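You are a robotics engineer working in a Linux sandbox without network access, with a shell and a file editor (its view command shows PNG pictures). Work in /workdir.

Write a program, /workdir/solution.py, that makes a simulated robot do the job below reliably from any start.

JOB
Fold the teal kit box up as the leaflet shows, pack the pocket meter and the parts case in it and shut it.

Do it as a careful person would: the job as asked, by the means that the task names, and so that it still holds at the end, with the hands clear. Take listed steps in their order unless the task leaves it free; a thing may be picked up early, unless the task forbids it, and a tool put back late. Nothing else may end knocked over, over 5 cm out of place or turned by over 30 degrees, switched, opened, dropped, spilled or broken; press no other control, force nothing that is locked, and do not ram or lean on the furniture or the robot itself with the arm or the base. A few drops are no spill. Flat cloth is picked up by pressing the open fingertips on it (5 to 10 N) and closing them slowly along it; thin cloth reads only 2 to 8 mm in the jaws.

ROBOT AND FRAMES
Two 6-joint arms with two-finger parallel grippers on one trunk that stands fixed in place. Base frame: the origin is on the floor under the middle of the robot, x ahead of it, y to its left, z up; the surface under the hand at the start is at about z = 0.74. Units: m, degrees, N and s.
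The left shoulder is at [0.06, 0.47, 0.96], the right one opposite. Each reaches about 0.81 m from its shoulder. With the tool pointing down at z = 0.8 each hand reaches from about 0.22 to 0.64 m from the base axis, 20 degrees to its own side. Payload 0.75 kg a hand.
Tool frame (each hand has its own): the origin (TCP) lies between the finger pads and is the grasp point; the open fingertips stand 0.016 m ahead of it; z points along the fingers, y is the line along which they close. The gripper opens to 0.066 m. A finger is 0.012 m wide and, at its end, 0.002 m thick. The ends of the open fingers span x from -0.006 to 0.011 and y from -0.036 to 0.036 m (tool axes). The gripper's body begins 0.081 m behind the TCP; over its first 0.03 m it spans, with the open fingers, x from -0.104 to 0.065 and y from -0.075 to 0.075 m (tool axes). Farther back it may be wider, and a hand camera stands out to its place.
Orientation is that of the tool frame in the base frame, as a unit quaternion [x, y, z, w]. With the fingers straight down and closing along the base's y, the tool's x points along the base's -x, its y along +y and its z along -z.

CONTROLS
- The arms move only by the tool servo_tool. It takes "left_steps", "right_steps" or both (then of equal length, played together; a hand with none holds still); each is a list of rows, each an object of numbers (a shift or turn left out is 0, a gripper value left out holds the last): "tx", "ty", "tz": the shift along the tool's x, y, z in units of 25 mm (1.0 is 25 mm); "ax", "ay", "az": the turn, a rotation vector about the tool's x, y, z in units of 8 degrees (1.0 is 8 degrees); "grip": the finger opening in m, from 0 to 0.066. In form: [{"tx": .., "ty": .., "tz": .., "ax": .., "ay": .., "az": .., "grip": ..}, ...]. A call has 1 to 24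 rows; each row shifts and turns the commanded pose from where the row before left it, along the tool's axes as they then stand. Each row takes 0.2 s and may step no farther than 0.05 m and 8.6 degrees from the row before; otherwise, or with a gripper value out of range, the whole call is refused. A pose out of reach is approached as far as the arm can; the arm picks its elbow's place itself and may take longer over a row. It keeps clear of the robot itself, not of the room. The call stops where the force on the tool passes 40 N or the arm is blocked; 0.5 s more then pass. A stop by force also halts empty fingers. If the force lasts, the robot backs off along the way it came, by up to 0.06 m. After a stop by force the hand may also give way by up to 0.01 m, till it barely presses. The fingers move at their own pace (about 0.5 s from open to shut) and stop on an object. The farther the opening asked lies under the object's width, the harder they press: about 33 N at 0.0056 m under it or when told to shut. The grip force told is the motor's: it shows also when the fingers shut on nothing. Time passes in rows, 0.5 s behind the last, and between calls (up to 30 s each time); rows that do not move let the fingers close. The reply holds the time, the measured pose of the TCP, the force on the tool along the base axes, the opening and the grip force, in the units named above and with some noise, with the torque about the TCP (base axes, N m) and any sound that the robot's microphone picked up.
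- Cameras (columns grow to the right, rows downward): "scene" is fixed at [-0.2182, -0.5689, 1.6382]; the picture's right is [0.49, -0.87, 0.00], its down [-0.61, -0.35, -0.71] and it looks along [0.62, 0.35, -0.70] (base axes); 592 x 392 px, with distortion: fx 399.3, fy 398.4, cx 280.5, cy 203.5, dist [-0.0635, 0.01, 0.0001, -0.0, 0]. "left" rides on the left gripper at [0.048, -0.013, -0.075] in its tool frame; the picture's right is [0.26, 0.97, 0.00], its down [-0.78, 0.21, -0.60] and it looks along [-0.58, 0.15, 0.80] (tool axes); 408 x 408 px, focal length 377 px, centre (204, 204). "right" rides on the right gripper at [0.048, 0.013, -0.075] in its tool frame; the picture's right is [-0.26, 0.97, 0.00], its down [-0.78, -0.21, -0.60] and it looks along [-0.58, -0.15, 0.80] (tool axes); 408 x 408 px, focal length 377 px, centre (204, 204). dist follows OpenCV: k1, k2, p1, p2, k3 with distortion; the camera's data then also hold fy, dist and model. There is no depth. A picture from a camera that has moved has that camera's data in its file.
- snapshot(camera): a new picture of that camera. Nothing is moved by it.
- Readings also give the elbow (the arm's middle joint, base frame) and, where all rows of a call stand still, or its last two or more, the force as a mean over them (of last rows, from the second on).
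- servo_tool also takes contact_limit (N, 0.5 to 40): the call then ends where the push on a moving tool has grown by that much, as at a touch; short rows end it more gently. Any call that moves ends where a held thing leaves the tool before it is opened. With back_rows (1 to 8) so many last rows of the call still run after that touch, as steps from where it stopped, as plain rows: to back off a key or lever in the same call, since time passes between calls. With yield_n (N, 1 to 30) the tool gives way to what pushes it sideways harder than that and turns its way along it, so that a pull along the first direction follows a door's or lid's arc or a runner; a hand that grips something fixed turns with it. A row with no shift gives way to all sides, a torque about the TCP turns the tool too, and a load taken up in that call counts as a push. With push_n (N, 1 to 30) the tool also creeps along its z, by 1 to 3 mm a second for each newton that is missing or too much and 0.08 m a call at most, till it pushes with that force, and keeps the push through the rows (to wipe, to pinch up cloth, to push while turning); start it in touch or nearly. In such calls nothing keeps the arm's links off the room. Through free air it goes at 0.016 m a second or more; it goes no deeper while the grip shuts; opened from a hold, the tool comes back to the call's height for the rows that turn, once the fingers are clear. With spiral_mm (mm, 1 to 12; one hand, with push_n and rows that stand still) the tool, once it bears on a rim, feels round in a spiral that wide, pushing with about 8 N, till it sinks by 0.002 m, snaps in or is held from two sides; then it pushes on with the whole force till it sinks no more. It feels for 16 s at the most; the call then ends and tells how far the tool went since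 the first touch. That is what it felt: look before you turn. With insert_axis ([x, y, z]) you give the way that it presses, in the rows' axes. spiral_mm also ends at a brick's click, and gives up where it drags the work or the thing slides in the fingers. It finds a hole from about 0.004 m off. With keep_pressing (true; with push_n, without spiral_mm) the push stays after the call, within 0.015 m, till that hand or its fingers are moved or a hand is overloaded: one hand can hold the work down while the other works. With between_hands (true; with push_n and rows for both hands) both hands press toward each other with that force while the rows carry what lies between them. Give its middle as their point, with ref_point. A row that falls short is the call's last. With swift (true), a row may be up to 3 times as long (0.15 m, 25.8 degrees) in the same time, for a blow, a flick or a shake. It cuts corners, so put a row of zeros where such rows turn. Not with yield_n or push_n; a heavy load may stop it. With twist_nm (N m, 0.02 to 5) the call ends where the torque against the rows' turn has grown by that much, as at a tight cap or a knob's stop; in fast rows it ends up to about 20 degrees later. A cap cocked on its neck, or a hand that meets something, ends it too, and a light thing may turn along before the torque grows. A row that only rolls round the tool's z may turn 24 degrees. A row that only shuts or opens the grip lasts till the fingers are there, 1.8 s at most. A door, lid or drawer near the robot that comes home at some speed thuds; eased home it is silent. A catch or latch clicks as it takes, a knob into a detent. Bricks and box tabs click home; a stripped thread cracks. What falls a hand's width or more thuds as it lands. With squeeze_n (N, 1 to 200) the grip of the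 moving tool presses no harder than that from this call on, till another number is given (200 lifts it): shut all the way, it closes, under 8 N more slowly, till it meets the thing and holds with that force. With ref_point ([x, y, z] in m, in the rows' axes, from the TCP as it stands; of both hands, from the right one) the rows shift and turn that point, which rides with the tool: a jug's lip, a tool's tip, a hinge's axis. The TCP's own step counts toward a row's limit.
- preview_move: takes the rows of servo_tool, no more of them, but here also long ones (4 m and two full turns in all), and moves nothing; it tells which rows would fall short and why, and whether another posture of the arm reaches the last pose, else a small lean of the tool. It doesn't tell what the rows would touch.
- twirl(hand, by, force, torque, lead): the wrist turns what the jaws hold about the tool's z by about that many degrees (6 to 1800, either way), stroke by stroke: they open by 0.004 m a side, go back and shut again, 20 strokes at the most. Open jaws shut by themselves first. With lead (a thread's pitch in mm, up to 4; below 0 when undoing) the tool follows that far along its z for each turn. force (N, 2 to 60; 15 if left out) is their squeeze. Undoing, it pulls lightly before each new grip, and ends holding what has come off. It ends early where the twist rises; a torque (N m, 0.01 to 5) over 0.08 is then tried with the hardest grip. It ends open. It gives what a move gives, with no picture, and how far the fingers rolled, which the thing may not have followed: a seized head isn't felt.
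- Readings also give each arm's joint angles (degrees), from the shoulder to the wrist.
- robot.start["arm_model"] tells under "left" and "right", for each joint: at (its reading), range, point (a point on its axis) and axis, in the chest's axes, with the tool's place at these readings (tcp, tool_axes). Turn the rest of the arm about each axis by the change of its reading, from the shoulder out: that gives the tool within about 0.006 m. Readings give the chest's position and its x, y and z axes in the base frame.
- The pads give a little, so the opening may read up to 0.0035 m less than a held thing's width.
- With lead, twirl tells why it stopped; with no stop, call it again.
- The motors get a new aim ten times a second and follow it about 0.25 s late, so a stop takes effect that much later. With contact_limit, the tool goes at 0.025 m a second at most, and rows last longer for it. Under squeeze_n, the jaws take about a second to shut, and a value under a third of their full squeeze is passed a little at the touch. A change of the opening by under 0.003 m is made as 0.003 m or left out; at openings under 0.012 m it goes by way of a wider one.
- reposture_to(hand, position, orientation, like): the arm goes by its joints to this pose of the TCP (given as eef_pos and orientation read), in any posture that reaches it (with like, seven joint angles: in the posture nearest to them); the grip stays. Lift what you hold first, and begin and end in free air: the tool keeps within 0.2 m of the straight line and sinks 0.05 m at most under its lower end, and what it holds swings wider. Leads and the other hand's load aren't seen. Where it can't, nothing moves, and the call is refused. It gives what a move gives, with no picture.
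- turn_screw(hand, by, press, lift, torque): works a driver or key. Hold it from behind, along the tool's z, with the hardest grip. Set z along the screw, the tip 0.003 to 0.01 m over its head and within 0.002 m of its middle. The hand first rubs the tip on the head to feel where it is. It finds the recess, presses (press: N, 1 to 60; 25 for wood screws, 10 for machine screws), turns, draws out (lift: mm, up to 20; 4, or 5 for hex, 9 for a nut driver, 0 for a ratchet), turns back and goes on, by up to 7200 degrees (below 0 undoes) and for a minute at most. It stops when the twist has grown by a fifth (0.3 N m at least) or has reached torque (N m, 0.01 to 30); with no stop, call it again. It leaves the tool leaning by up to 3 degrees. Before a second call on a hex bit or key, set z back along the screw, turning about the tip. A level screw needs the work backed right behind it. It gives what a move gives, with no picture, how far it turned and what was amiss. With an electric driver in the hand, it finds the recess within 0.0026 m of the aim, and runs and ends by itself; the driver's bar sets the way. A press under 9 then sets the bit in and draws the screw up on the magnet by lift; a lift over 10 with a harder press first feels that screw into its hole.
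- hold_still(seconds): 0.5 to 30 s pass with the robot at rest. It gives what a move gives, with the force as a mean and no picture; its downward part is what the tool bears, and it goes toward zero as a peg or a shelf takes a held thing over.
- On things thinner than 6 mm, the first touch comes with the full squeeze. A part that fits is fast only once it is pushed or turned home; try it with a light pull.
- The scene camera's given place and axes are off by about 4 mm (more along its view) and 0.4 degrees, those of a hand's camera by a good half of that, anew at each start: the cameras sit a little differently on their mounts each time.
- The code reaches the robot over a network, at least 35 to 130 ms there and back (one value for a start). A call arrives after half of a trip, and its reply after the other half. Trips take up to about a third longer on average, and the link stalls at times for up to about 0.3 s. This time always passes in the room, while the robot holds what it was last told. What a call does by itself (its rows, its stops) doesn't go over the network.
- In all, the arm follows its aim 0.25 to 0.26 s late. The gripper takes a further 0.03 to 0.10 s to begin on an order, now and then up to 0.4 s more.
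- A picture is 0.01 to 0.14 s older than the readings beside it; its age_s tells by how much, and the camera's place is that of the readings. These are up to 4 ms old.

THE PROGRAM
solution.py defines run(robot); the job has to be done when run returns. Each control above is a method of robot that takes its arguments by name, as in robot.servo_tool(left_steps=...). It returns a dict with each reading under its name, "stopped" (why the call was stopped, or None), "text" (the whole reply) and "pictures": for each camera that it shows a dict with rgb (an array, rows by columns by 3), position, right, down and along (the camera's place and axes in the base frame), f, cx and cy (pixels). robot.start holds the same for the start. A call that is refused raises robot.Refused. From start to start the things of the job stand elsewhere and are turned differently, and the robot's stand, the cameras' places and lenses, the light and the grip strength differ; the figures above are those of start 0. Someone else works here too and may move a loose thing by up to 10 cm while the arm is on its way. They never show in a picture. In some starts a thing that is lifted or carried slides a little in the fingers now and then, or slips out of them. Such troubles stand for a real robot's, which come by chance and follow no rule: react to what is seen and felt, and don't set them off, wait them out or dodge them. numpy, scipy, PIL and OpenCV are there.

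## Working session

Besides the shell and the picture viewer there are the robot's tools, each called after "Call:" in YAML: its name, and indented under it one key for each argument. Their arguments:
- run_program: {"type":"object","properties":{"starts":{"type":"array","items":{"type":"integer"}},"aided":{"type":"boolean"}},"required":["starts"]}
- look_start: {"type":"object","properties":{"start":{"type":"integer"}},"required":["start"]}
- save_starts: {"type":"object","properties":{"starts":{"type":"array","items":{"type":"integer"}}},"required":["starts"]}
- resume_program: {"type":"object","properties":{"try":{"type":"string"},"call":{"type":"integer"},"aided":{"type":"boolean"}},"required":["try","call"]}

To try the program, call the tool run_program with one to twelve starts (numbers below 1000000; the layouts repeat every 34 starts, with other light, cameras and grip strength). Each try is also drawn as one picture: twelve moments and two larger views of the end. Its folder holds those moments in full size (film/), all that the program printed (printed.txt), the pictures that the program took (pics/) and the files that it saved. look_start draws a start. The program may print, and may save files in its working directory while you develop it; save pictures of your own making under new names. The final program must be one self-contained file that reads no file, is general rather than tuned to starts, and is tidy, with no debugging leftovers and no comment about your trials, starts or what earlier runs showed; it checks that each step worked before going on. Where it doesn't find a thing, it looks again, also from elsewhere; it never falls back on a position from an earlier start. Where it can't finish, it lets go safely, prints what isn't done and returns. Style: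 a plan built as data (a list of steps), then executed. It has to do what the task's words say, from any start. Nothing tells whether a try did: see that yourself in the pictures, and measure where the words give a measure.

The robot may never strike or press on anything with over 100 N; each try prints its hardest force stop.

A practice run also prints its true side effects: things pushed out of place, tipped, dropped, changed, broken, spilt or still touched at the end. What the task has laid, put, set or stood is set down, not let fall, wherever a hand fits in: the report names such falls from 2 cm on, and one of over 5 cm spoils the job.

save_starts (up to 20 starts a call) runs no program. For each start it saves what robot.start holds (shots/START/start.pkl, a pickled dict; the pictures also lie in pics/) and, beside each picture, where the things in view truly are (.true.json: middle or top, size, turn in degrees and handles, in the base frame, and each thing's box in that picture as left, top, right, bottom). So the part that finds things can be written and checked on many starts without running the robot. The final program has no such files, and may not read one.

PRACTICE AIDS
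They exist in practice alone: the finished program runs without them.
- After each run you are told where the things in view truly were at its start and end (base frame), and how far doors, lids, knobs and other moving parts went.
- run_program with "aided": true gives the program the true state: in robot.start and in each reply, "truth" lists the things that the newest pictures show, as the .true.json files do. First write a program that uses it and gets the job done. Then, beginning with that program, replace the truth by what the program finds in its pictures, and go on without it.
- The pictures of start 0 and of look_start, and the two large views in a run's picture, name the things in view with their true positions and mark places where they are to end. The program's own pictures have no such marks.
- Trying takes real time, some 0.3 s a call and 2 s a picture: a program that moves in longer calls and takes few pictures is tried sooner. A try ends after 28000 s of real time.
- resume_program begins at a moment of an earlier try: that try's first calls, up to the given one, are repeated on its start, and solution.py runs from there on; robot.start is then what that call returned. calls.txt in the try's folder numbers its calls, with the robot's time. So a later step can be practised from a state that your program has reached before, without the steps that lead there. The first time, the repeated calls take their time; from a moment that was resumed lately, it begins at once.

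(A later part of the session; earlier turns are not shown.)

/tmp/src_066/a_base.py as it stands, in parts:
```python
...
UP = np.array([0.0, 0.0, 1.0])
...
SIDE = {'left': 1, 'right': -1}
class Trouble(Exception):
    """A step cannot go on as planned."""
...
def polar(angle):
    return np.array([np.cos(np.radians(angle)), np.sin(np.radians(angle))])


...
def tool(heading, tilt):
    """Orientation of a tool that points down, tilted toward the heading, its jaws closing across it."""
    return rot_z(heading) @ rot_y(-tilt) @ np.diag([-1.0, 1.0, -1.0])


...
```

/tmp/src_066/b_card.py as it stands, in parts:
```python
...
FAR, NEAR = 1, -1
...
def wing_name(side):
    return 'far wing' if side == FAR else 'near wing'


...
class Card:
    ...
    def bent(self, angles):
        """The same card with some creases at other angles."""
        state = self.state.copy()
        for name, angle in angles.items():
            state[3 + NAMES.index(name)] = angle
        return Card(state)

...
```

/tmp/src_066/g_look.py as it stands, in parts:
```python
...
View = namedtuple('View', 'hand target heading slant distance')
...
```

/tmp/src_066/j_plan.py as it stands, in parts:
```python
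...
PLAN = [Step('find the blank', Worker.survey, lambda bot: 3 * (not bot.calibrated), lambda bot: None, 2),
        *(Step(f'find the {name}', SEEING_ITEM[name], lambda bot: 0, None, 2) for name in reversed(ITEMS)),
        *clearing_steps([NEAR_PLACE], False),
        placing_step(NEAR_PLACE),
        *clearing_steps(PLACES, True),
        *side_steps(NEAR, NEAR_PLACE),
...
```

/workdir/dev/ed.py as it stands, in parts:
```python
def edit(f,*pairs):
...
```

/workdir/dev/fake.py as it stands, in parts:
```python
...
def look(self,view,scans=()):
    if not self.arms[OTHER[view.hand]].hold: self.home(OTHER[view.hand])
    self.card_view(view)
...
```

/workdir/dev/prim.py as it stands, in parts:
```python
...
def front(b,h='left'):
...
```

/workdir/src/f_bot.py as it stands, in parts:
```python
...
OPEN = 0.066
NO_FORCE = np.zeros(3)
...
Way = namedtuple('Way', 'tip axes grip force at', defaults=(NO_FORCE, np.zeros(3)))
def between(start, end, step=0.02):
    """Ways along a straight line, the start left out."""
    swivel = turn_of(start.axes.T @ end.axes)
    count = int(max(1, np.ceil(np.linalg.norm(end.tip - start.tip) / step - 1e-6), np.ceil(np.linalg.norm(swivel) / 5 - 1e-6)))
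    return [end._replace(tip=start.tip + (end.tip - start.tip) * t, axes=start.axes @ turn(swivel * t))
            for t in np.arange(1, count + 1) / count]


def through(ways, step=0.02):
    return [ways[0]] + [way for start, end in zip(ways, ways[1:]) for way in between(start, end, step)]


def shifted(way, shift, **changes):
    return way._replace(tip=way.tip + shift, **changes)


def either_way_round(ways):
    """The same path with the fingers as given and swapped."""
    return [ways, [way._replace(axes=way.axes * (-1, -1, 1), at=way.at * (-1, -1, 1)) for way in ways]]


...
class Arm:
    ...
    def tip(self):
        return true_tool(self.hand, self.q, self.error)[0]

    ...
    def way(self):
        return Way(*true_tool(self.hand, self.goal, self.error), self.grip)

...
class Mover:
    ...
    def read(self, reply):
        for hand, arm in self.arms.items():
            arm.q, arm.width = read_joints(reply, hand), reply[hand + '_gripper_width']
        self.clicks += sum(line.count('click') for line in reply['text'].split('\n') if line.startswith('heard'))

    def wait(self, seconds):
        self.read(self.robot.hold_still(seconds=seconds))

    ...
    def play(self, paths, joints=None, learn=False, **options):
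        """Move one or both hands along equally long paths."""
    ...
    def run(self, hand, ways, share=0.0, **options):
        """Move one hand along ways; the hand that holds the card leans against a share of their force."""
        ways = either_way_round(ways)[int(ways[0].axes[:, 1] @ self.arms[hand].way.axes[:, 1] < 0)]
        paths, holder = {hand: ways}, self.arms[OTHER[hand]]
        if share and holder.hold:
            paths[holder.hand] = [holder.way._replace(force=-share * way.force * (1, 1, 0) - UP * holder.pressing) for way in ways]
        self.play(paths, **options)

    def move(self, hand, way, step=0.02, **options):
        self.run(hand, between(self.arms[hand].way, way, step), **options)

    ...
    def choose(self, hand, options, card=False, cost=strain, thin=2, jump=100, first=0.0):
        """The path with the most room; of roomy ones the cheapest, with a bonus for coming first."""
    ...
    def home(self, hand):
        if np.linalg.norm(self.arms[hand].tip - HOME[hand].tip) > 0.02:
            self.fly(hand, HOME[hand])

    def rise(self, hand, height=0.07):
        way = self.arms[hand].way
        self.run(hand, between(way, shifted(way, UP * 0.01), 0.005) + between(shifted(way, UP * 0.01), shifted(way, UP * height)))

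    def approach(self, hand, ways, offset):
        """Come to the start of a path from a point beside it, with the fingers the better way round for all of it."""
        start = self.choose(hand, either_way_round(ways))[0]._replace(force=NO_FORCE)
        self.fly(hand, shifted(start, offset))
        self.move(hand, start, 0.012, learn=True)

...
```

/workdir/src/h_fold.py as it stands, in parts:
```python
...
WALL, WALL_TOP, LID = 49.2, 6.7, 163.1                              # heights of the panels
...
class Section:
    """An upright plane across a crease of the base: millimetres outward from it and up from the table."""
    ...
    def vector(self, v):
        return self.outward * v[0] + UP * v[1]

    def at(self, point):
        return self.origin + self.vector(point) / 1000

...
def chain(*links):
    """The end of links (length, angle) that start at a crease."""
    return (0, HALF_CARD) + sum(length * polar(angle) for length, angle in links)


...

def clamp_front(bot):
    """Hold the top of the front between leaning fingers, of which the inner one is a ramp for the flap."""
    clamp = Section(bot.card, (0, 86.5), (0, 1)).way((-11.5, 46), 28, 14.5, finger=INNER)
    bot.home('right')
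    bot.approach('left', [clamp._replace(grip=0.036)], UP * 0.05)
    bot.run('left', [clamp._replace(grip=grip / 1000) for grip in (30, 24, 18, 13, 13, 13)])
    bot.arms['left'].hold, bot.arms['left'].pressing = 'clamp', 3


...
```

```bash
cd /workdir; python3 - <<'E'
import cv2,numpy as np
d='runs/069_start36/pics/'
rows=[]
for n in (493,501,509,513):
    s=cv2.imread(d+f'{n}_scene.png')[90:260,150:320]; s=cv2.resize(s,(408,408),interpolation=cv2.INTER_CUBIC)
    rows.append(np.vstack([s,cv2.imread(d+f'{n+1}_left.png'),cv2.imread(d+f'{n+2}_right.png')]))
cv2.imwrite('view/a.png',np.hstack(rows))
E
```

```text
(no output)
```

View /workdir/view/a.png

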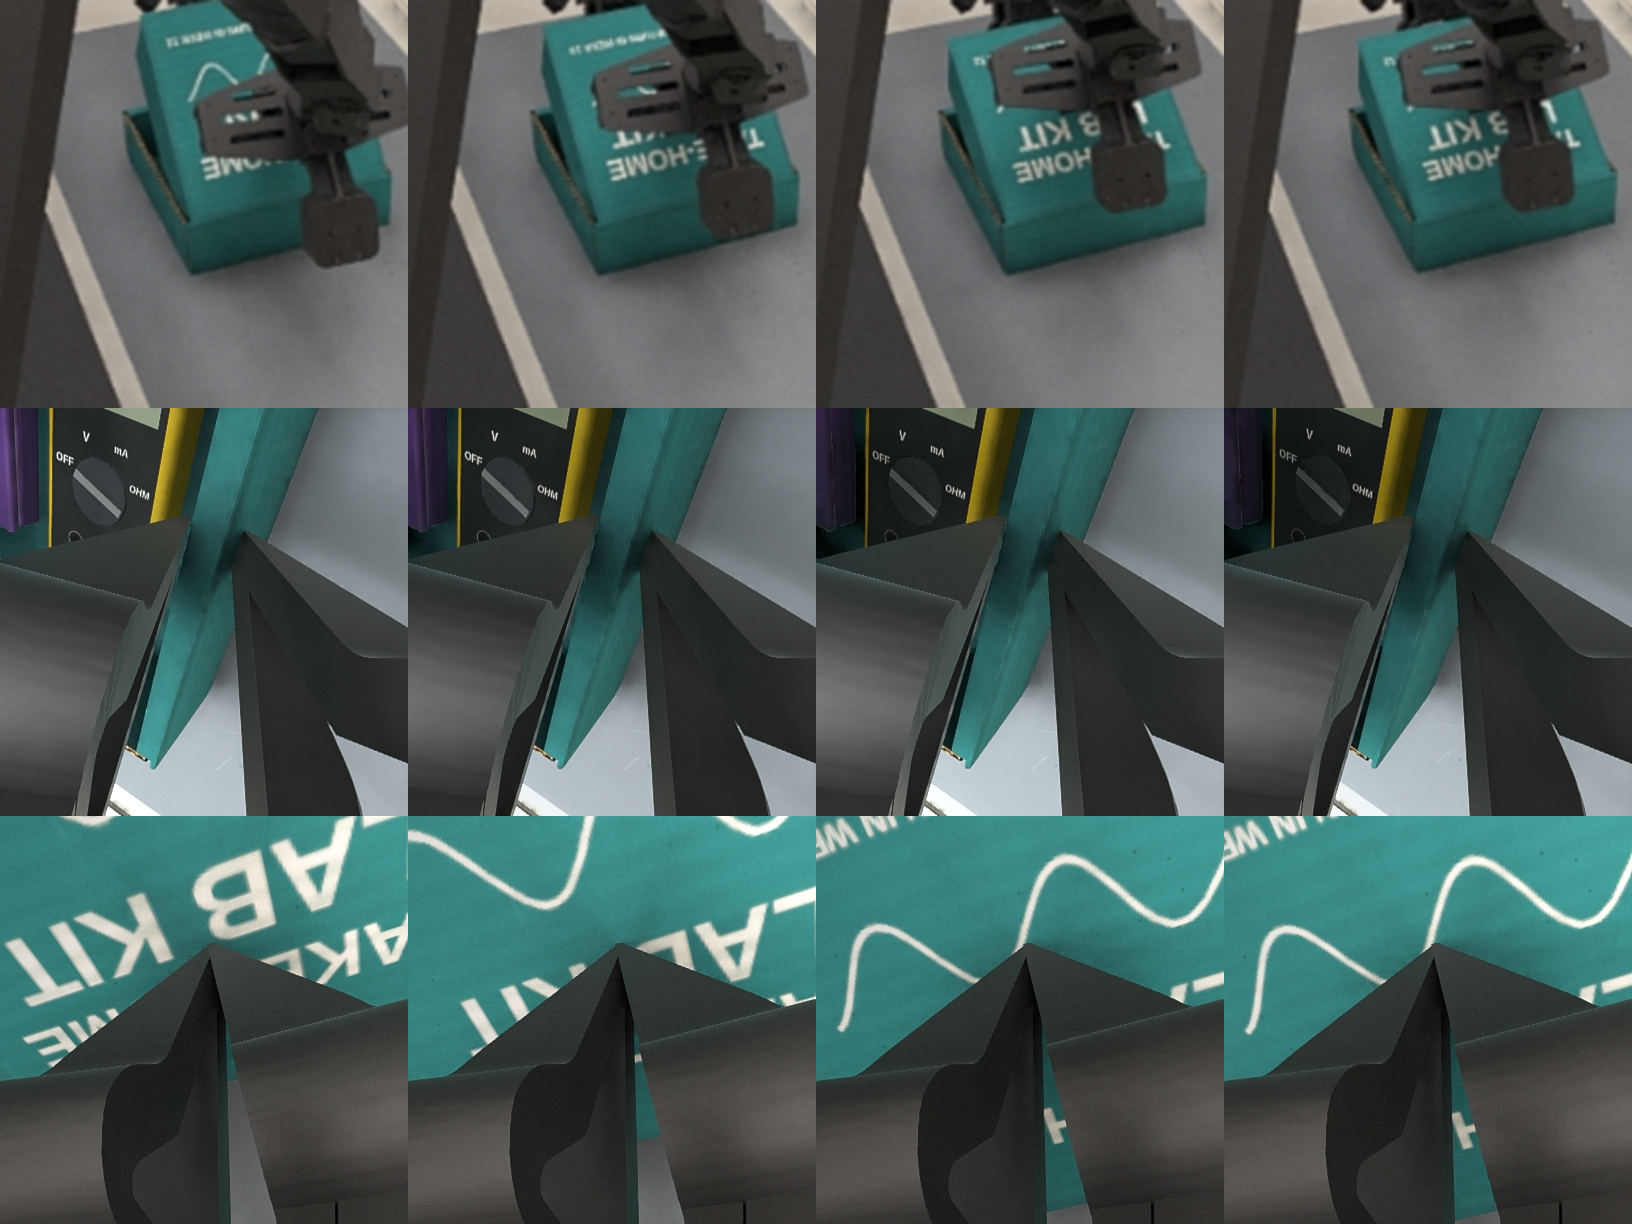

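```bash
cd /workdir; python3 - <<'E'
import cv2,numpy as np
d='runs/069_start36/pics/'
rows=[]
for n in (481,489,493,497,505,513):
    s=cv2.imread(d+f'{n}_scene.png')[30:150,140:280]; s=cv2.resize(s,None,fx=3.6,fy=3.6,interpolation=cv2.INTER_CUBIC)
    s=(255*(s/255.)**0.6).astype(np.uint8)
    rows.append(s)
cv2.imwrite('view/a.png',np.vstack([np.hstack(rows[:3]),np.hstack(rows[3:])]))
E
```

```text
(no output)
```

View /workdir/view/a.png

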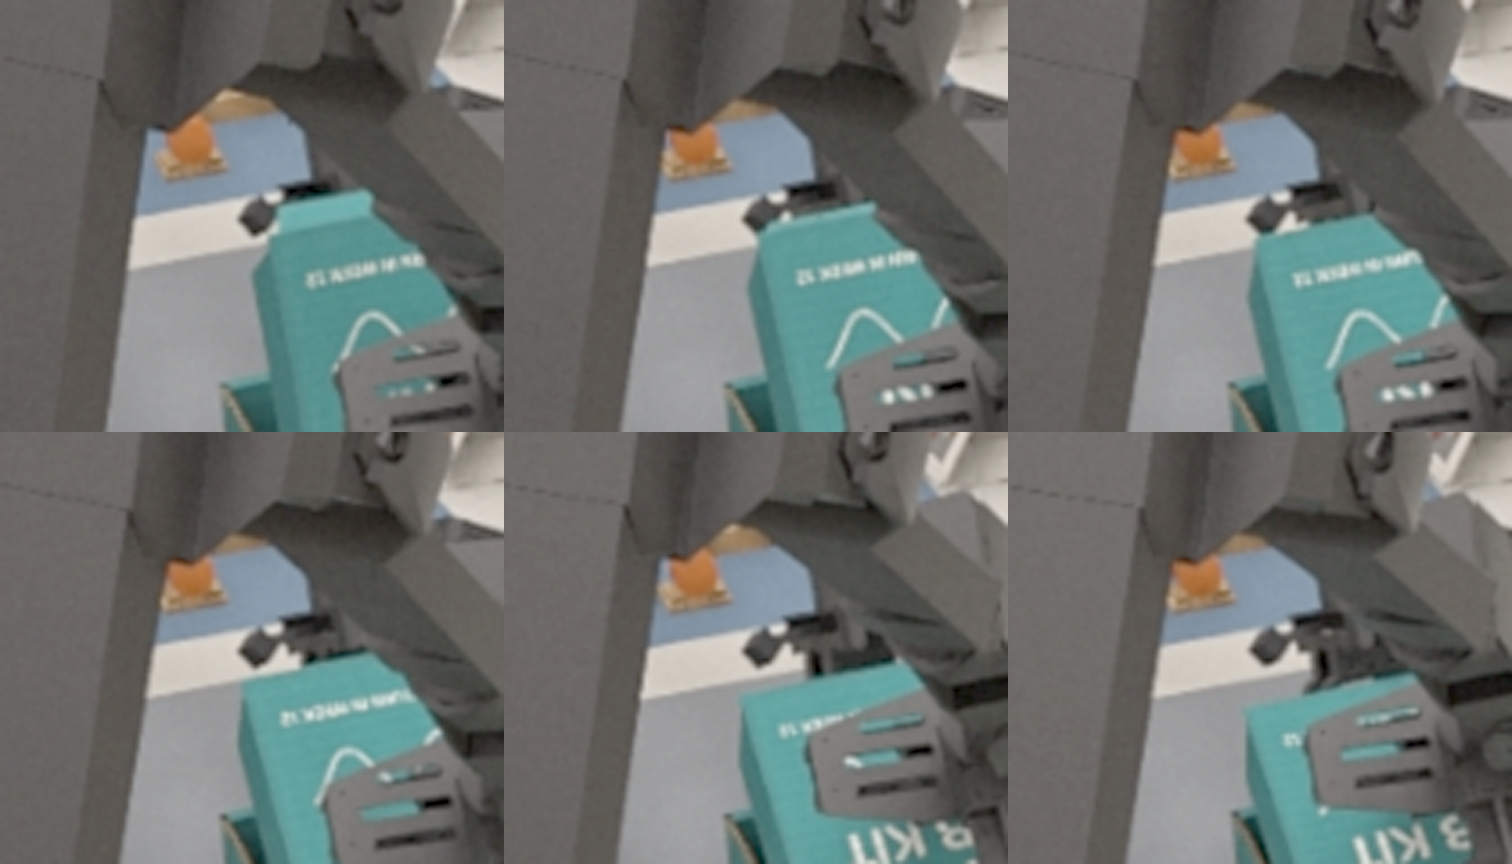

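```bash
cd /workdir; cp -r src /tmp/src_068; cat dev/ed.py; python3 - <<'E'
exec(open('/workdir/dev/ed.py').read())
s=open('/workdir/src/h_fold.py').read()
k=s.index('def clamp_front')
s=s[:k]+'''def touching(card, hand, links, force=0.0, off=2):
    """The way of fingertips that lean over the box, on the outside of the last of some links from its back crease."""
    section, slope = Section(card, (0, -86.5), (0, -1)), links[-1][1]
    point = chain(*links, (off + 5 * abs(polar(slope + 45 * SIDE[hand])[0]), slope - 90))
    heading, grip = (90, OPEN) if hand == 'left' else (-95, 0.0)
    return Way(section.at(point), tool(card.yaw + heading, -45), grip, section.vector(polar(slope + 90)) * force)


def on_lid(card, wall, lid, reach, force, off=2):
    return touching(card, 'right', [(WALL, wall), (reach, wall + lid)], force, off)


def on_flap(card, lid, flap, reach, force):
    return touching(card, 'left', [(WALL, 90), (LID, 90 + lid), (reach, 90 + lid + flap)], force)


def strokes(way, card, *keys):
    return [way(card, *key) for start, end in zip(keys, keys[1:]) for key in np.linspace(start, end, 7)[1:]]


def lifting_keys(card):
    """Back wall, lid, where the fingers are on the lid and their force, from where it stands till the flap is over the front."""
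    lid, slope = card['lid'], card['back wall'] + card['lid']
    if lid < 24:
        keys = np.array([(36, 22, 152, 1), (58, 33, 150, 1), (80, 25, 130, 1.5), (90, 30, 118, 2), (90, 50, 110, 2)])
    else:                   # a lid that has been bent is pushed low down, or its wings would run into the back ears
        lid = min(lid, 50)
        keys = np.array([(80 - lid, lid, 110, 1), (103 - lid, lid, 40, 2), (70, lid + 2, 8, 4), (90, lid + 4, 8, 7),
                         (90, 56, 30, 5), (90, 62, 60, 3)])
    totals = keys[:, :2].sum(1)
    return [(card['back wall'], card['lid'], np.interp(slope, totals, keys[:, 2]), 0), *keys[totals > slope + 8], (90, 67, 104, 2)]


def shut_lid(bot):
    """Lift the lid from behind against the left fingers; these then push the flap in, and the lid is pressed home."""
    bot.look(View('left', (0, 45, 30), -70, 25, 0.28))
    card, keys, tucked = bot.card, lifting_keys(bot.card), (90, 82, 104, 3)
    stop = touching(card, 'left', [(173, 180), (38, 90), (0, 270)], off=1)
    push = [on_flap(card, 68, 45, 21, 0), *strokes(on_flap, card, (68, 75, 21, 0), (68, 92, 21, 1), (68, 110, 21, 2))]
    guide = strokes(on_flap, card, (68, 110, 21, 2), (75, 108, 21, 2), (82, 101, 15, 2))
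    lift, under = strokes(on_lid, card, *keys), on_lid(card, *keys[0], 35)
    outside = shifted(under, card.y * -0.04)
    bot.home('right')
    bot.approach('left', [stop] + push + guide, card.y * 0.025 + UP * 0.04, 0.01)
    bot.arms['left'].hold, bot.arms['left'].pressing = 'stop', 0
    bot.approach('right', [outside] + lift, card.y * -0.02 + UP * 0.1, 0.01)
    bot.run('right', through([outside, under, on_lid(card, *keys[0], 12)], 0.012) + lift, 0.3)
    bot.card, bot.arms['left'].hold = card.bent({'back wall': 50, 'lid': 44}), None
    clear = shifted(stop, card.y * 0.012)
    bot.run('left', through([stop, clear, shifted(clear, UP * (push[0].tip - clear.tip)[2]), push[0]], 0.012) + push)
    bot.play({'left': guide, 'right': strokes(on_lid, card, keys[-1], (90, 74, 104, 2.5), tucked)})
    if abs(bot.arms['right'].tip[2] - on_lid(card, *tucked).tip[2]) > 0.0075:
        raise Trouble('the flap has not gone in behind the front')
    bot.move('left', shifted(guide[-1], card.y * 0.05 + UP * 0.04, force=NO_FORCE), 0.008)
    bot.run('right', strokes(on_lid, card, tucked, (90, 90, 110, 6)))
    bot.wait(30)
    bot.card = card.bent({'back wall': 90, 'lid': 90, 'flap': 90, wing_name(FAR): 90, wing_name(NEAR): 90})
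    bot.rise('right', 0.1)

'''
open('/workdir/src/h_fold.py','w').write(s)
edit('f_bot.py', ('''    def approach(self, hand, ways, offset):''','''    def approach(self, hand, ways, offset, first=0.0):'''),
 ('''self.choose(hand, either_way_round(ways))[0]._replace''','''self.choose(hand, either_way_round(ways), first=first)[0]._replace'''))
E
cat dev/fake.py | head -100
```

```text
def edit(f,*pairs):
    p=f if f.startswith('/') else '/workdir/src/'+f; s=open(p).read()
    for a,b in pairs:
        if isinstance(a,tuple):
            i=s.index(a[0]); j=s.index(a[1],i) if a[1] else len(s); s=s[:i]+b+s[j:]
        else:
            assert s.count(a)==1,(f,a,s.count(a)); s=s.replace(a,b)
    open(p,'w').write(s)
# kinematic stand-in: checks the planning on the saved starts
import sys,pickle,json,glob,os,numpy as np
os.chdir('/tmp')
exec(''.join(open(f).read() for f in sorted(glob.glob('/workdir/src/[a-j]_*.py'))))
class Fake:
    class Refused(Exception): pass
    def __init__(s,k):
        s.start=pickle.load(open(f'/workdir/shots/{k}/start.pkl','rb')); s.cmd={h:forward(h,read_joints(s.start,h))[:2] for h in HANDS}; s.g={h:0.066 for h in HANDS}; s.t=0; s.n=0
    def reply(s):
        r=dict(text='',stopped=None,t=s.t); s.n+=1
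        for h in HANDS:
            if inverse(h,*s.cmd[h]) is None: print('      cmd out of reach',h)
            p,R=forward(h,bot.arms[h].goal)[:2]
            r[h+'_eef_pos']=p; r[h+'_orientation']=Rotation.from_matrix(R).as_quat(); r[h+'_gripper_width']=max(s.g[h],0.002) if s.g[h]!=0.046 else 0.05
        return r
    def servo_tool(s,**kw):
        for h in HANDS:
            rows=kw.get(h+'_steps',[]); assert len(rows)<=24
            for r in rows:
                p,R=s.cmd[h]; d=np.array([r['tx'],r['ty'],r['tz']])*0.025; a=np.array([r['ax'],r['ay'],r['az']])*8; assert np.linalg.norm(d)<=0.05 and np.linalg.norm(a)<=8.6
                s.cmd[h]=(p+R@d,R@turn(a)); s.g[h]=r['grip']
        s.t+=0.5+0.2*max(len(kw.get(h+'_steps',[])) for h in HANDS); return s.reply()
    def reposture_to(s,hand,position,orientation): s.cmd[hand]=(np.array(position),Rotation.from_quat(orientation).as_matrix()); bot.arms[hand].goal=bot.arms[hand].q; return s.reply()
    def hold_still(s,seconds): s.t+=seconds; return s.reply()
class Pic:
    green=blue=np.zeros((408,408)); clear=np.ones((408,408)); q=None
    def project(s,p): return np.full((len(p),2),100.)
def snap(self,hand=None): p=Pic(); p.q=hand and self.arms[hand].q; p.hand=hand; return p
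Worker.snapshot=snap
lies_at=lambda *a:True
def look(self,view,scans=()):
    if not self.arms[OTHER[view.hand]].hold: self.home(OTHER[view.hand])
    self.card_view(view)
_look=Worker.look; Worker.look=look; _look_for=Worker.look_for
def why(self,h,qs,w):
    arm,other=self.arms[h],self.arms[OTHER[h]].hull(); best=(9,)
    for q in qs:
        b=arm.hull(q,w); best=min(best,*[(round(v*1000),n,tuple(map(int,q))) for n,v in (('other',gap(b,other)-0.008),('stand',gap_to_stand(b)-0.004),('leaflet',gap_to_leaflet(b)+0.01),('joint',np.minimum(q-JOINT_LOW,JOINT_HIGH-q).min()/1000))])
    return best
_choose=Mover.choose
def choose(self,h,options,*a,**k):
    try: return _choose(self,h,options,*a,**k)
    except Trouble:
        for ways in options[:2]:
            try: qs=np.array([self.arms[h].joints(w) for w in ways]); print('      option',why(self,h,qs,0.03),'jump',abs(np.diff(qs,axis=0)).max() if len(qs)>1 else 0)
            except Trouble as e: print('      option',e)
        raise
Mover.choose=choose
_play=Mover.play
def play(self,paths,joints=None,**kw):
    joints=joints or {h:[self.arms[h].joints(w) for w in ws] for h,ws in paths.items()}
    for h,qs in joints.items():
        if len(paths)==1 or not self.arms[h].hold:
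            r=self.clearance(h,qs[::3]+qs[-1:],self.arms[h].grip if len(paths)>1 else max(w.grip for w in paths[h]))
            if r<-0.002 and self.calibrated: print('      %s tight %s %.0f'%(text,h,r*1000),why(self,h,qs,self.arms[h].grip),[f.name for f in __import__('traceback').extract_stack()][-4:-1],paths[h][-1].tip.round(3))
    _play(self,paths,joints,**kw)
Mover.play=play
_route=Mover.route
def route(self,h,g):
    r=_route(self,h,g)
    if r[0]<-0.004: print('      %s route %s %.0f'%(text,h,r[0]*1000))
    return r
Mover.route=route
for k in map(int,sys.argv[2:]):
    print('== start',k); T={}
    for f in glob.glob(f'/workdir/shots/{k}/pics/*.true.json'):
        t=json.load(open(f)); T.update({x['name']:x for x in t['things']})
    robot=Fake(k); bot=Worker(robot); b=T['teal kit box']; bot.card=bot.card.placed((*b['centre'][:2],(b['yaw']+360)%360-180))
    for n,d in (('pocket meter',(0.4,0.45,0)),('parts case',(0.45,-0.4,0))): bot.items[n]=np.array((*T[n]['centre'][:2],T[n]['yaw']) if n in T else d)
    def look_for(self,name):
        place=self.items[name][:2]; hand='left' if place[1]>0 else 'right'; self.home(OTHER[hand]); reach=place-shoulder(hand)[:2]
        self.view(hand,np.r_[place,TABLE],np.degrees(np.arctan2(reach[1],reach[0])),np.interp(np.linalg.norm(reach),[0.35,0.6],[5,25]),0.3)
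    Worker.look_for=look_for
    for i,step in enumerate(PLAN[:int(sys.argv[1])+1]):
        text=f'{i} {step.text}'
        try:
            if i==0:
                for h in HANDS: bot.home(h)
                qs={h:[] for h in HANDS}
                for v in CALIBRATION_VIEWS:
                    bot.home(OTHER[v.hand])
                    try: qs[v.hand].append(bot.card_view(v,qs[v.hand]).q)
                    except Trouble as e: print('      view',v,e)
                bot.calibrated=True; continue
            def see():
                for c in step.look.__closure__:
                    if c.cell_contents is _look: c.cell_contents=look
                    if getattr(c.cell_contents,'__name__','')=='look_for': c.cell_contents=look_for
                step.look(bot)
            see()
            if not pinned(bot,step.hold): pin(bot,step.hold); see()
            if step.miss(bot)>1:
                was=dict(bot.items); step.act(bot)
                if 'way' in text: print('   ',text,*[np.round(d[step.text[8:-15]],2) for d in (was,bot.items)],step.miss(bot))
            if 'roll' in text: bot.clicks=0
        except Trouble as e: print('   TROUBLE',text,e)
    print('   time',round(robot.t),'calls',robot.n)
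```

```bash
cd /workdir; python3 - <<'E'
exec(open('/workdir/dev/ed.py').read())
edit('h_fold.py', (("    stop = touching(card, 'left'","    lift, under = strokes"),
'''    stop, pushed = Way(card.at(0, 91, 38), tool(card.yaw + 90, -45), OPEN), on_flap(card, 68, 110, 21, 1)
    guide = strokes(on_flap, card, (68, 110, 21, 2), (75, 108, 21, 2), (82, 101, 15, 2))
'''),
("[stop] + push + guide","[stop, pushed] + guide"),
(("    clear = shifted(stop","    bot.play({'left': guide"),
'''    before = shifted(pushed, card.y * 0.032, force=NO_FORCE)
    bot.run('left', through([stop, shifted(stop, card.y * 0.012), before], 0.012) + between(before, pushed, 0.004))
'''))
E
python3 dev/fake.py 28 0 2 | tail; rm dev/opt.txt; ./mk
```

```text
      24 fold in the near wing tight right -8 (-8, 'joint', (47, -6, 147, 80, 10, 11)) ['fold_wing', 'bend', 'run'] [ 0.316 -0.192  0.861]
   time 973 calls 299
== start 2
      option a place is out of the left arm's reach
      option a place is out of the left arm's reach
      view View(hand='left', target=(0, 60, 0), heading=120, slant=15, distance=0.28) the left hand has no room for a move
    3 put the pocket meter out of the way [ 0.31  0.27 66.  ] [0.52 0.38 0.  ] 0
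    4 put the parts case out of the way [  0.36  -0.4  -47.  ] [ 0.52 -0.38  0.  ] 0
      24 fold in the near wing tight right -8 (-8, 'joint', (47, -6, 147, 80, 10, 11)) ['fold_wing', 'bend', 'run'] [ 0.316 -0.192  0.861]
   time 997 calls 311
1901 solution.py
```

Call:
resume_program:
  try: "068_start36"
  call: 400
  aided: true

```text
start 36: the program ran to its end; ended at 1191 s after 21 calls; force stops 0; side effects: none; picture: runs/070_start36/film.png
truly, at the start (base frame, m): teal kit box middle [0.425, -0.064, 0.741], turned 157.0 degrees; pocket meter middle [0.312, 0.273, 0.748], turned 66.0 degrees; teal kit box inside top [0.424, -0.066, 0.743], turned 157.0 degrees; parts case middle [0.357, -0.4, 0.751], turned -47.0 degrees; teal kit box right front ear middle [0.367, 0.083, 0.742], turned to -0.0 degrees (shut 90.0, open 0.0); teal kit box right side middle [0.322, -0.02, 0.742], turned to -0.0 degrees (shut 90.0, open 0.0); teal kit box front wall middle [0.468, 0.038, 0.741], turned to -0.0 degrees (shut 90.0, open 0.0); teal kit box wall top middle [0.479, 0.064, 0.741], turned to -0.0 degrees (shut 90.0, open 0.0); teal kit box inner wall middle [0.49, 0.089, 0.741], turned to -0.0 degrees (shut 90.0, open 0.0); teal kit box lid middle [0.339, -0.264, 0.742], turned to 0.0 degrees (shut 90.0, open 0.0); teal kit box back wall middle [0.381, -0.166, 0.741], turned to -0.0 degrees (shut 90.0, open 0.0); teal kit box right lid wing middle [0.245, -0.227, 0.742], turned to -0.0 degrees (shut 90.0, open 0.0); teal kit box left lid wing middle [0.431, -0.306, 0.742], turned to 0.0 degrees (shut 90.0, open 0.0); teal kit box right back ear middle [0.279, -0.122, 0.741], turned to 0.0 degrees (shut 90.0, open 0.0); teal kit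 box left back ear middle [0.483, -0.209, 0.741], turned to 0.0 degrees (shut 90.0, open 0.0); teal kit box lid flap middle [0.299, -0.357, 0.741], turned to -0.0 degrees (shut 90.0, open 0.0)
truly, at the end (base frame, m): teal kit box middle [0.365, 0.01, 0.741], turned -179.0 degrees; pocket meter middle [0.368, 0.039, 0.751], turned 91.0 degrees; teal kit box inside top [0.365, 0.008, 0.743], turned -179.0 degrees; parts case middle [0.367, -0.031, 0.751], turned -89.0 degrees; pulley rest middle [0.35, 0.475, 0.745], turned -90.0 degrees; teal kit box wall top middle [0.364, 0.093, 0.791], turned to 89.6 degrees (shut 90.0, open 0.0); teal kit box front wall middle [0.364, 0.097, 0.766], turned to 89.4 degrees (shut 90.0, open 0.0); teal kit box inner wall middle [0.364, 0.089, 0.766], turned to 89.6 degrees (shut 90.0, open 0.0); teal kit box back wall middle [0.367, -0.077, 0.766], turned to 89.5 degrees (shut 90.0, open 0.0); teal kit box right back ear middle [0.308, -0.074, 0.766], turned to 90.5 degrees (shut 90.0, open 0.0); teal kit box left back ear middle [0.426, -0.072, 0.766], turned to 90.4 degrees (shut 90.0, open 0.0); green brush holder middle [0.384, 0.623, 0.777], turned -90.0 degrees; blue pole shoe middle [0.457, 0.623, 0.804], turned -90.0 degrees; teal kit box lid middle [0.366, 0.004, 0.787], turned to 92.8 degrees (shut 90.0, open 0.0); teal kit box right side middle [0.279, 0.008, 0.766], turned to 89.5 degrees (shut 90.0, open 0.0); teal kit box right lid wing middle [0.283, 0.005, 0.768], turned to 87.9 degrees (shut 90.0, open 0.0)
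truly, parts that move: teal kit box right front ear turns from 90 (shut) to 0 (open) degrees: -0 at the start, -0 to -0 on the way, -0 at the end; teal kit box right side turns from 90 (shut) to 0 (open) degrees: -0 at the start, -0 to 89.5 on the way, 89.5 at the end; teal kit box front wall turns from 90 (shut) to 0 (open) degrees: -0 at the start, -0 to 89.4 on the way, 89.4 at the end; teal kit box wall top turns from 90 (shut) to 0 (open) degrees: -0 at the start, -0 to 89.8 on the way, 89.6 at the end; teal kit box inner wall turns from 90 (shut) to 0 (open) degrees: -0 at the start, -0 to 89.6 on the way, 89.6 at the end; teal kit box lid turns from 90 (shut) to 0 (open) degrees: 0 at the start, -1 to 92.8 on the way, 92.8 at the end; teal kit box back wall turns from 90 (shut) to 0 (open) degrees: -0 at the start, -0 to 90.5 on the way, 89.5 at the end; teal kit box right lid wing turns from 90 (shut) to 0 (open) degrees: -0 at the start, -0 to 87.9 on the way, 87.9 at the end
```

```bash
cd /workdir; cut -c1-230 runs/070_start36/verb.txt | tail -40
```

```text
28 #400 1102s shut the lid
#401 1102s view/fly r tip [-134.6 -157.7 304.4] err [-0.5 -1.0 0.6] F [-6 -6 -5] w66.1 q [53 -2 94 14 83 30] | [0.365 0.013 1.   ] fw=89 wt=90 iw=89 fl=82 nwg=88 nbe=91
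   look #402 0.91 pose [368 18] 0.5 err [3.0 4.6] -0.5 fw=88 wt=92/90 iw=90 bw=12? fl=80/82 fs=91? fwg=90? ffe=89? fbe=89? ns=88? nwg=86 nfe=92? nbe=90
   act #402
#403 1106s home/fly r tip [-39.5 -347.3 182.4] err [1.6 -0.1 2.4] F [11 5 1] w66.1 q [26 -11 127 1 55 -15] | [0.365 0.013 1.   ] fw=89 wt=90 iw=89 bw=14 fl=82 fwg=88 nwg=88
#404 1110s view/fly l tip [-36.1 109.1 193.7] err [-0.7 0.9 0.3] F [-11 6 -0] w66.1 q [-28 15 107 -61 66 -22] | [0.365 0.013 1.   ] fw=89 wt=90 iw=89 bw=14 fl=82 fs=89 fwg=88 fbe=89 ns=89 nwg=88 nbe=91
   look #405 0.98 pose [368 15] 0.7 err [2.5 1.8] -0.3 fw=89 wt=92/90 iw=90 bw=12/14 fl=80/82 fs=90 fwg=90/88 ffe=89? fbe=89 ns=90 nwg=86 nfe=92? nbe=91
#406 1114s approach/fly l tip [-2.4 117.4 76.0] err [-2.4 1.4 -2.0] F [2 0 5] w66.1 q [-29 24 120 -84 39 -56] | [0.365 0.013 1.   ] fw=89 wt=90 iw=89 bw=14 fl=82 fs=89 fwg=88 fbe=89 ns=89 nwg=88 nbe=91
#407 1115s approach/move l tip [0.5 91.0 38.0] err [0.5 0.0 0.0] F [-7 9 5] w66.1 q [-32 32 116 -92 37 -49] | [0.365 0.01  1.   ] fw=89 wt=90 iw=90 bw=14 fl=82 fs=89 fwg=88 fbe=89 ns=89 nwg=88 nbe=91
#408 1120s approach/fly r tip [-1.5 -351.4 110.8] err [-1.5 0.2 0.5] F [2 -0 5] w0.0 q [-4 12 131 57 57 49] | [0.365 0.01  1.   ] fw=89 wt=90 iw=90 bw=14 fl=82 fs=89 fwg=88 fbe=89 ns=89 nwg=88 nbe=91
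#409 1122s approach/move r tip [2.1 -333.9 10.3] err [2.1 -2.2 0.1] F [-8 -2 8] w0.0 q [-0 31 131 73 47 28] | [0.365 0.01  1.   ] fw=89 wt=90 iw=90 bw=14 fl=82 fs=89 fwg=88 fbe=89 ns=89 nwg=88 nbe=91
#411 1132s act/shut_lid r tip [-3.4 9.4 94.7] err [-3.4 1.7 -0.2] F [-7 -9 5] w0.0 q [50 34 96 65 28 90] | [0.365 0.01  1.   ] fw=89 wt=90 iw=90 bw=90 lid=66 fl=82 fs=89 fwg=88 fbe=90 ns=89 nwg=88 nbe=91
#411 1132s act/shut_lid l tip [-0.7 91.5 37.5] err [-0.7 0.5 -0.5] F [3 -2 -3] w66.1 q [-32 32 116 -93 36 -48] | [0.365 0.01  1.   ] fw=89 wt=90 iw=90 bw=90 lid=66 fl=82 fs=89 fwg=88 fbe=90 ns=89 nwg=88 nbe=91
#412 1136s act/shut_lid l tip [0.7 72.3 91.6] err [0.7 1.4 0.6] F [-9 10 4] w66.1 q [-35 25 113 -81 37 -65] | [0.365 0.01  1.   ] fw=89 wt=90 iw=90 bw=90 lid=68 fl=96 fs=89 fwg=88 fbe=90 ns=89 nwg=88 nbe=91
#413 1139s act/shut_lid l tip [-3.3 78.5 59.0] err [-3.3 -1.5 0.9] F [2 -1 5] w66.1 q [-34 29 115 -88 37 -56] | [0.365 0.01  1.   ] fw=89 wt=90 iw=90 bw=88 lid=86 fl=92 fs=89 fwg=88 fbe=90 ns=89 nwg=88 nbe=91
#413 1139s act/shut_lid r tip [-3.2 15.8 67.1] err [-3.2 -0.0 -3.0] F [-8 -10 8] w0.0 q [50 38 95 70 27 85] | [0.365 0.01  1.   ] fw=89 wt=90 iw=90 bw=88 lid=86 fl=92 fs=89 fwg=88 fbe=90 ns=89 nwg=88 nbe=91
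#414 1142s shut_lid/move l tip [-1.7 129.9 98.9] err [-1.7 -0.0 0.8] F [10 -8 -8] w66.1 q [-27 20 121 -80 41 -59] | [0.365 0.01  1.   ] fw=89 wt=90 iw=90 bw=87 lid=87 fl=91 fs=89 fwg=88 fbe=90 ns=89 nwg=88 nbe=90
#415 1143s act/shut_lid r tip [-2.2 22.7 51.2] err [-2.2 -0.8 -5.1] F [-7 -9 9] w0.0 q [51 40 93 71 26 84] | [0.365 0.01  1.   ] fw=89 wt=90 iw=90 bw=90 lid=92 fl=88 fs=90 fwg=88 fbe=91 ns=90 nwg=88 nbe=91
#417 1176s shut_lid/rise r tip [-2.9 24.7 154.2] err [-2.9 1.2 -2.0] F [-1 -1 -8] w0.0 q [51 29 91 49 33 109] | [0.365 0.01  1.   ] fw=89 wt=90 iw=90 bw=90 lid=93 fl=87 fs=90 fwg=88 fbe=90 ns=90 nwg=88 nbe=90
#418 1181s home/fly l tip [-34.6 316.0 181.0] err [-0.8 0.4 1.0] F [11 -5 -3] w66.1 q [-24 -11 127 -9 55 16] | [0.365 0.01  1.   ] fw=89 wt=90 iw=90 bw=90 lid=93 fl=87 fs=90 fwg=88 fbe=90 ns=90 nwg=88 nbe=90
#419 1187s view/fly r tip [-134.9 -156.8 303.8] err [-0.7 -0.1 -0.0] F [9 11 3] w66.1 q [53 -3 95 14 83 30] | [0.365 0.01  1.   ] fw=89 wt=90 iw=90 bw=90 fl=87 nwg=88 nbe=90
   look #420 0.98 pose [369 16] 1.1 err [3.5 5.8] 0.1 fw=90 wt=92/90 iw=90 bw=89 lid=89? fl=90/87 fs=92? fwg=90? ffe=89? fbe=89? ns=88? nwg=90/88 nfe=92? nbe=91
   !! The box is folded, packed and shut.
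#421 1191s home/fly r tip [-44.2 -343.9 180.6] err [0.8 1.1 0.6] F [11 6 0] w66.1 q [26 -11 127 1 55 -14] | [0.365 0.01  1.   ] fw=89 wt=90 iw=90 bw=90 fl=87 fbe=90 nbe=90
end #421 1191s real 108s cpu 3s
```

```bash
cd /workdir; python3 - <<'E'
exec(open('/workdir/dev/ed.py').read())
edit('h_fold.py', ("(90, 90, 110, 6)","(90, 89.5, 114, 4)"))
E
cat > dev/hook.py <<'E'
_of = on_flap; _sl = shut_lid
def shut_lid(bot):
    global on_flap
    G['shuts'] = G.get('shuts', 0) + 1
    on_flap = _of if G['shuts'] > 1 else lambda card, *k: shifted(_of(card, *k), card.y * 0.035)
    _sl(bot)
PLAN[-1] = PLAN[-1]._replace(act=shut_lid)
E
echo "dict(hook=1)" > dev/opt.txt; ./mk
```

```text
1901 solution.py
```

Call:
resume_program:
  try: "068_start36"
  call: 400
  aided: true

```text
start 36: the program ran to its end; ended at 1360 s after 87 calls; force stops 2, the hardest at 40 N; side effects: none; picture: runs/071_start36/film.png
truly, at the start (base frame, m): teal kit box middle [0.425, -0.064, 0.741], turned 157.0 degrees; pocket meter middle [0.312, 0.273, 0.748], turned 66.0 degrees; teal kit box inside top [0.424, -0.066, 0.743], turned 157.0 degrees; parts case middle [0.357, -0.4, 0.751], turned -47.0 degrees; teal kit box right front ear middle [0.367, 0.083, 0.742], turned to -0.0 degrees (shut 90.0, open 0.0); teal kit box right side middle [0.322, -0.02, 0.742], turned to -0.0 degrees (shut 90.0, open 0.0); teal kit box front wall middle [0.468, 0.038, 0.741], turned to -0.0 degrees (shut 90.0, open 0.0); teal kit box wall top middle [0.479, 0.064, 0.741], turned to -0.0 degrees (shut 90.0, open 0.0); teal kit box inner wall middle [0.49, 0.089, 0.741], turned to -0.0 degrees (shut 90.0, open 0.0); teal kit box lid middle [0.339, -0.264, 0.742], turned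 to 0.0 degrees (shut 90.0, open 0.0); teal kit box back wall middle [0.381, -0.166, 0.741], turned to -0.0 degrees (shut 90.0, open 0.0); teal kit box right lid wing middle [0.245, -0.227, 0.742], turned to -0.0 degrees (shut 90.0, open 0.0); teal kit box left lid wing middle [0.431, -0.306, 0.742], turned to 0.0 degrees (shut 90.0, open 0.0); teal kit box right back ear middle [0.279, -0.122, 0.741], turned to 0.0 degrees (shut 90.0, open 0.0); teal kit box left back ear middle [0.483, -0.209, 0.741], turned to 0.0 degrees (shut 90.0, open 0.0); teal kit box lid flap middle [0.299, -0.357, 0.741], turned to -0.0 degrees (shut 90.0, open 0.0)
truly, at the end (base frame, m): teal kit box middle [0.379, 0.003, 0.741], turned -180.0 degrees; pocket meter middle [0.385, 0.039, 0.751], turned 90.0 degrees; teal kit box inside top [0.379, 0.001, 0.743], turned -180.0 degrees; parts case middle [0.384, -0.033, 0.751], turned -88.0 degrees; pulley rest middle [0.35, 0.475, 0.745], turned -90.0 degrees; teal kit box lid middle [0.379, -0.094, 0.86], turned to 51.1 degrees (shut 90.0, open 0.0); teal kit box right lid wing middle [0.296, -0.076, 0.858], turned to 85.5 degrees (shut 90.0, open 0.0); teal kit box lid flap middle [0.379, -0.056, 0.937], turned to 81.7 degrees (shut 90.0, open 0.0); teal kit box wall top middle [0.379, 0.087, 0.791], turned to 88.8 degrees (shut 90.0, open 0.0); teal kit box front wall middle [0.379, 0.09, 0.766], turned to 89.4 degrees (shut 90.0, open 0.0); teal kit box back wall middle [0.379, -0.099, 0.761], turned to 52.3 degrees (shut 90.0, open 0.0); teal kit box left lid wing middle [0.463, -0.075, 0.858], turned to 84.7 degrees (shut 90.0, open 0.0); teal kit box inner wall middle [0.379, 0.083, 0.767], turned to 90.4 degrees (shut 90.0,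 open 0.0); teal kit box right back ear middle [0.32, -0.08, 0.766], turned to 91.0 degrees (shut 90.0, open 0.0); teal kit box left back ear middle [0.439, -0.08, 0.766], turned to 89.6 degrees (shut 90.0, open 0.0); green brush holder middle [0.384, 0.623, 0.777], turned -90.0 degrees
truly, parts that move: teal kit box right front ear turns from 90 (shut) to 0 (open) degrees: -0 at the start, -0 to -0 on the way, -0 at the end; teal kit box right side turns from 90 (shut) to 0 (open) degrees: -0 at the start, -0 to 89.2 on the way, 89.2 at the end; teal kit box front wall turns from 90 (shut) to 0 (open) degrees: -0 at the start, -0 to 90.5 on the way, 89.4 at the end; teal kit box wall top turns from 90 (shut) to 0 (open) degrees: -0 at the start, -0 to 90 on the way, 88.8 at the end; teal kit box inner wall turns from 90 (shut) to 0 (open) degrees: -0 at the start, -0 to 90.4 on the way, 90.4 at the end; teal kit box lid turns from 90 (shut) to 0 (open) degrees: 0 at the start, -1 to 86.4 on the way, 51.1 at the end; teal kit box back wall turns from 90 (shut) to 0 (open) degrees: -0 at the start, -0 to 90.6 on the way, 52.3 at the end; teal kit box right lid wing turns from 90 (shut) to 0 (open) degrees: -0 at the start, -0 to 87.8 on the way, 85.5 at the end
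```

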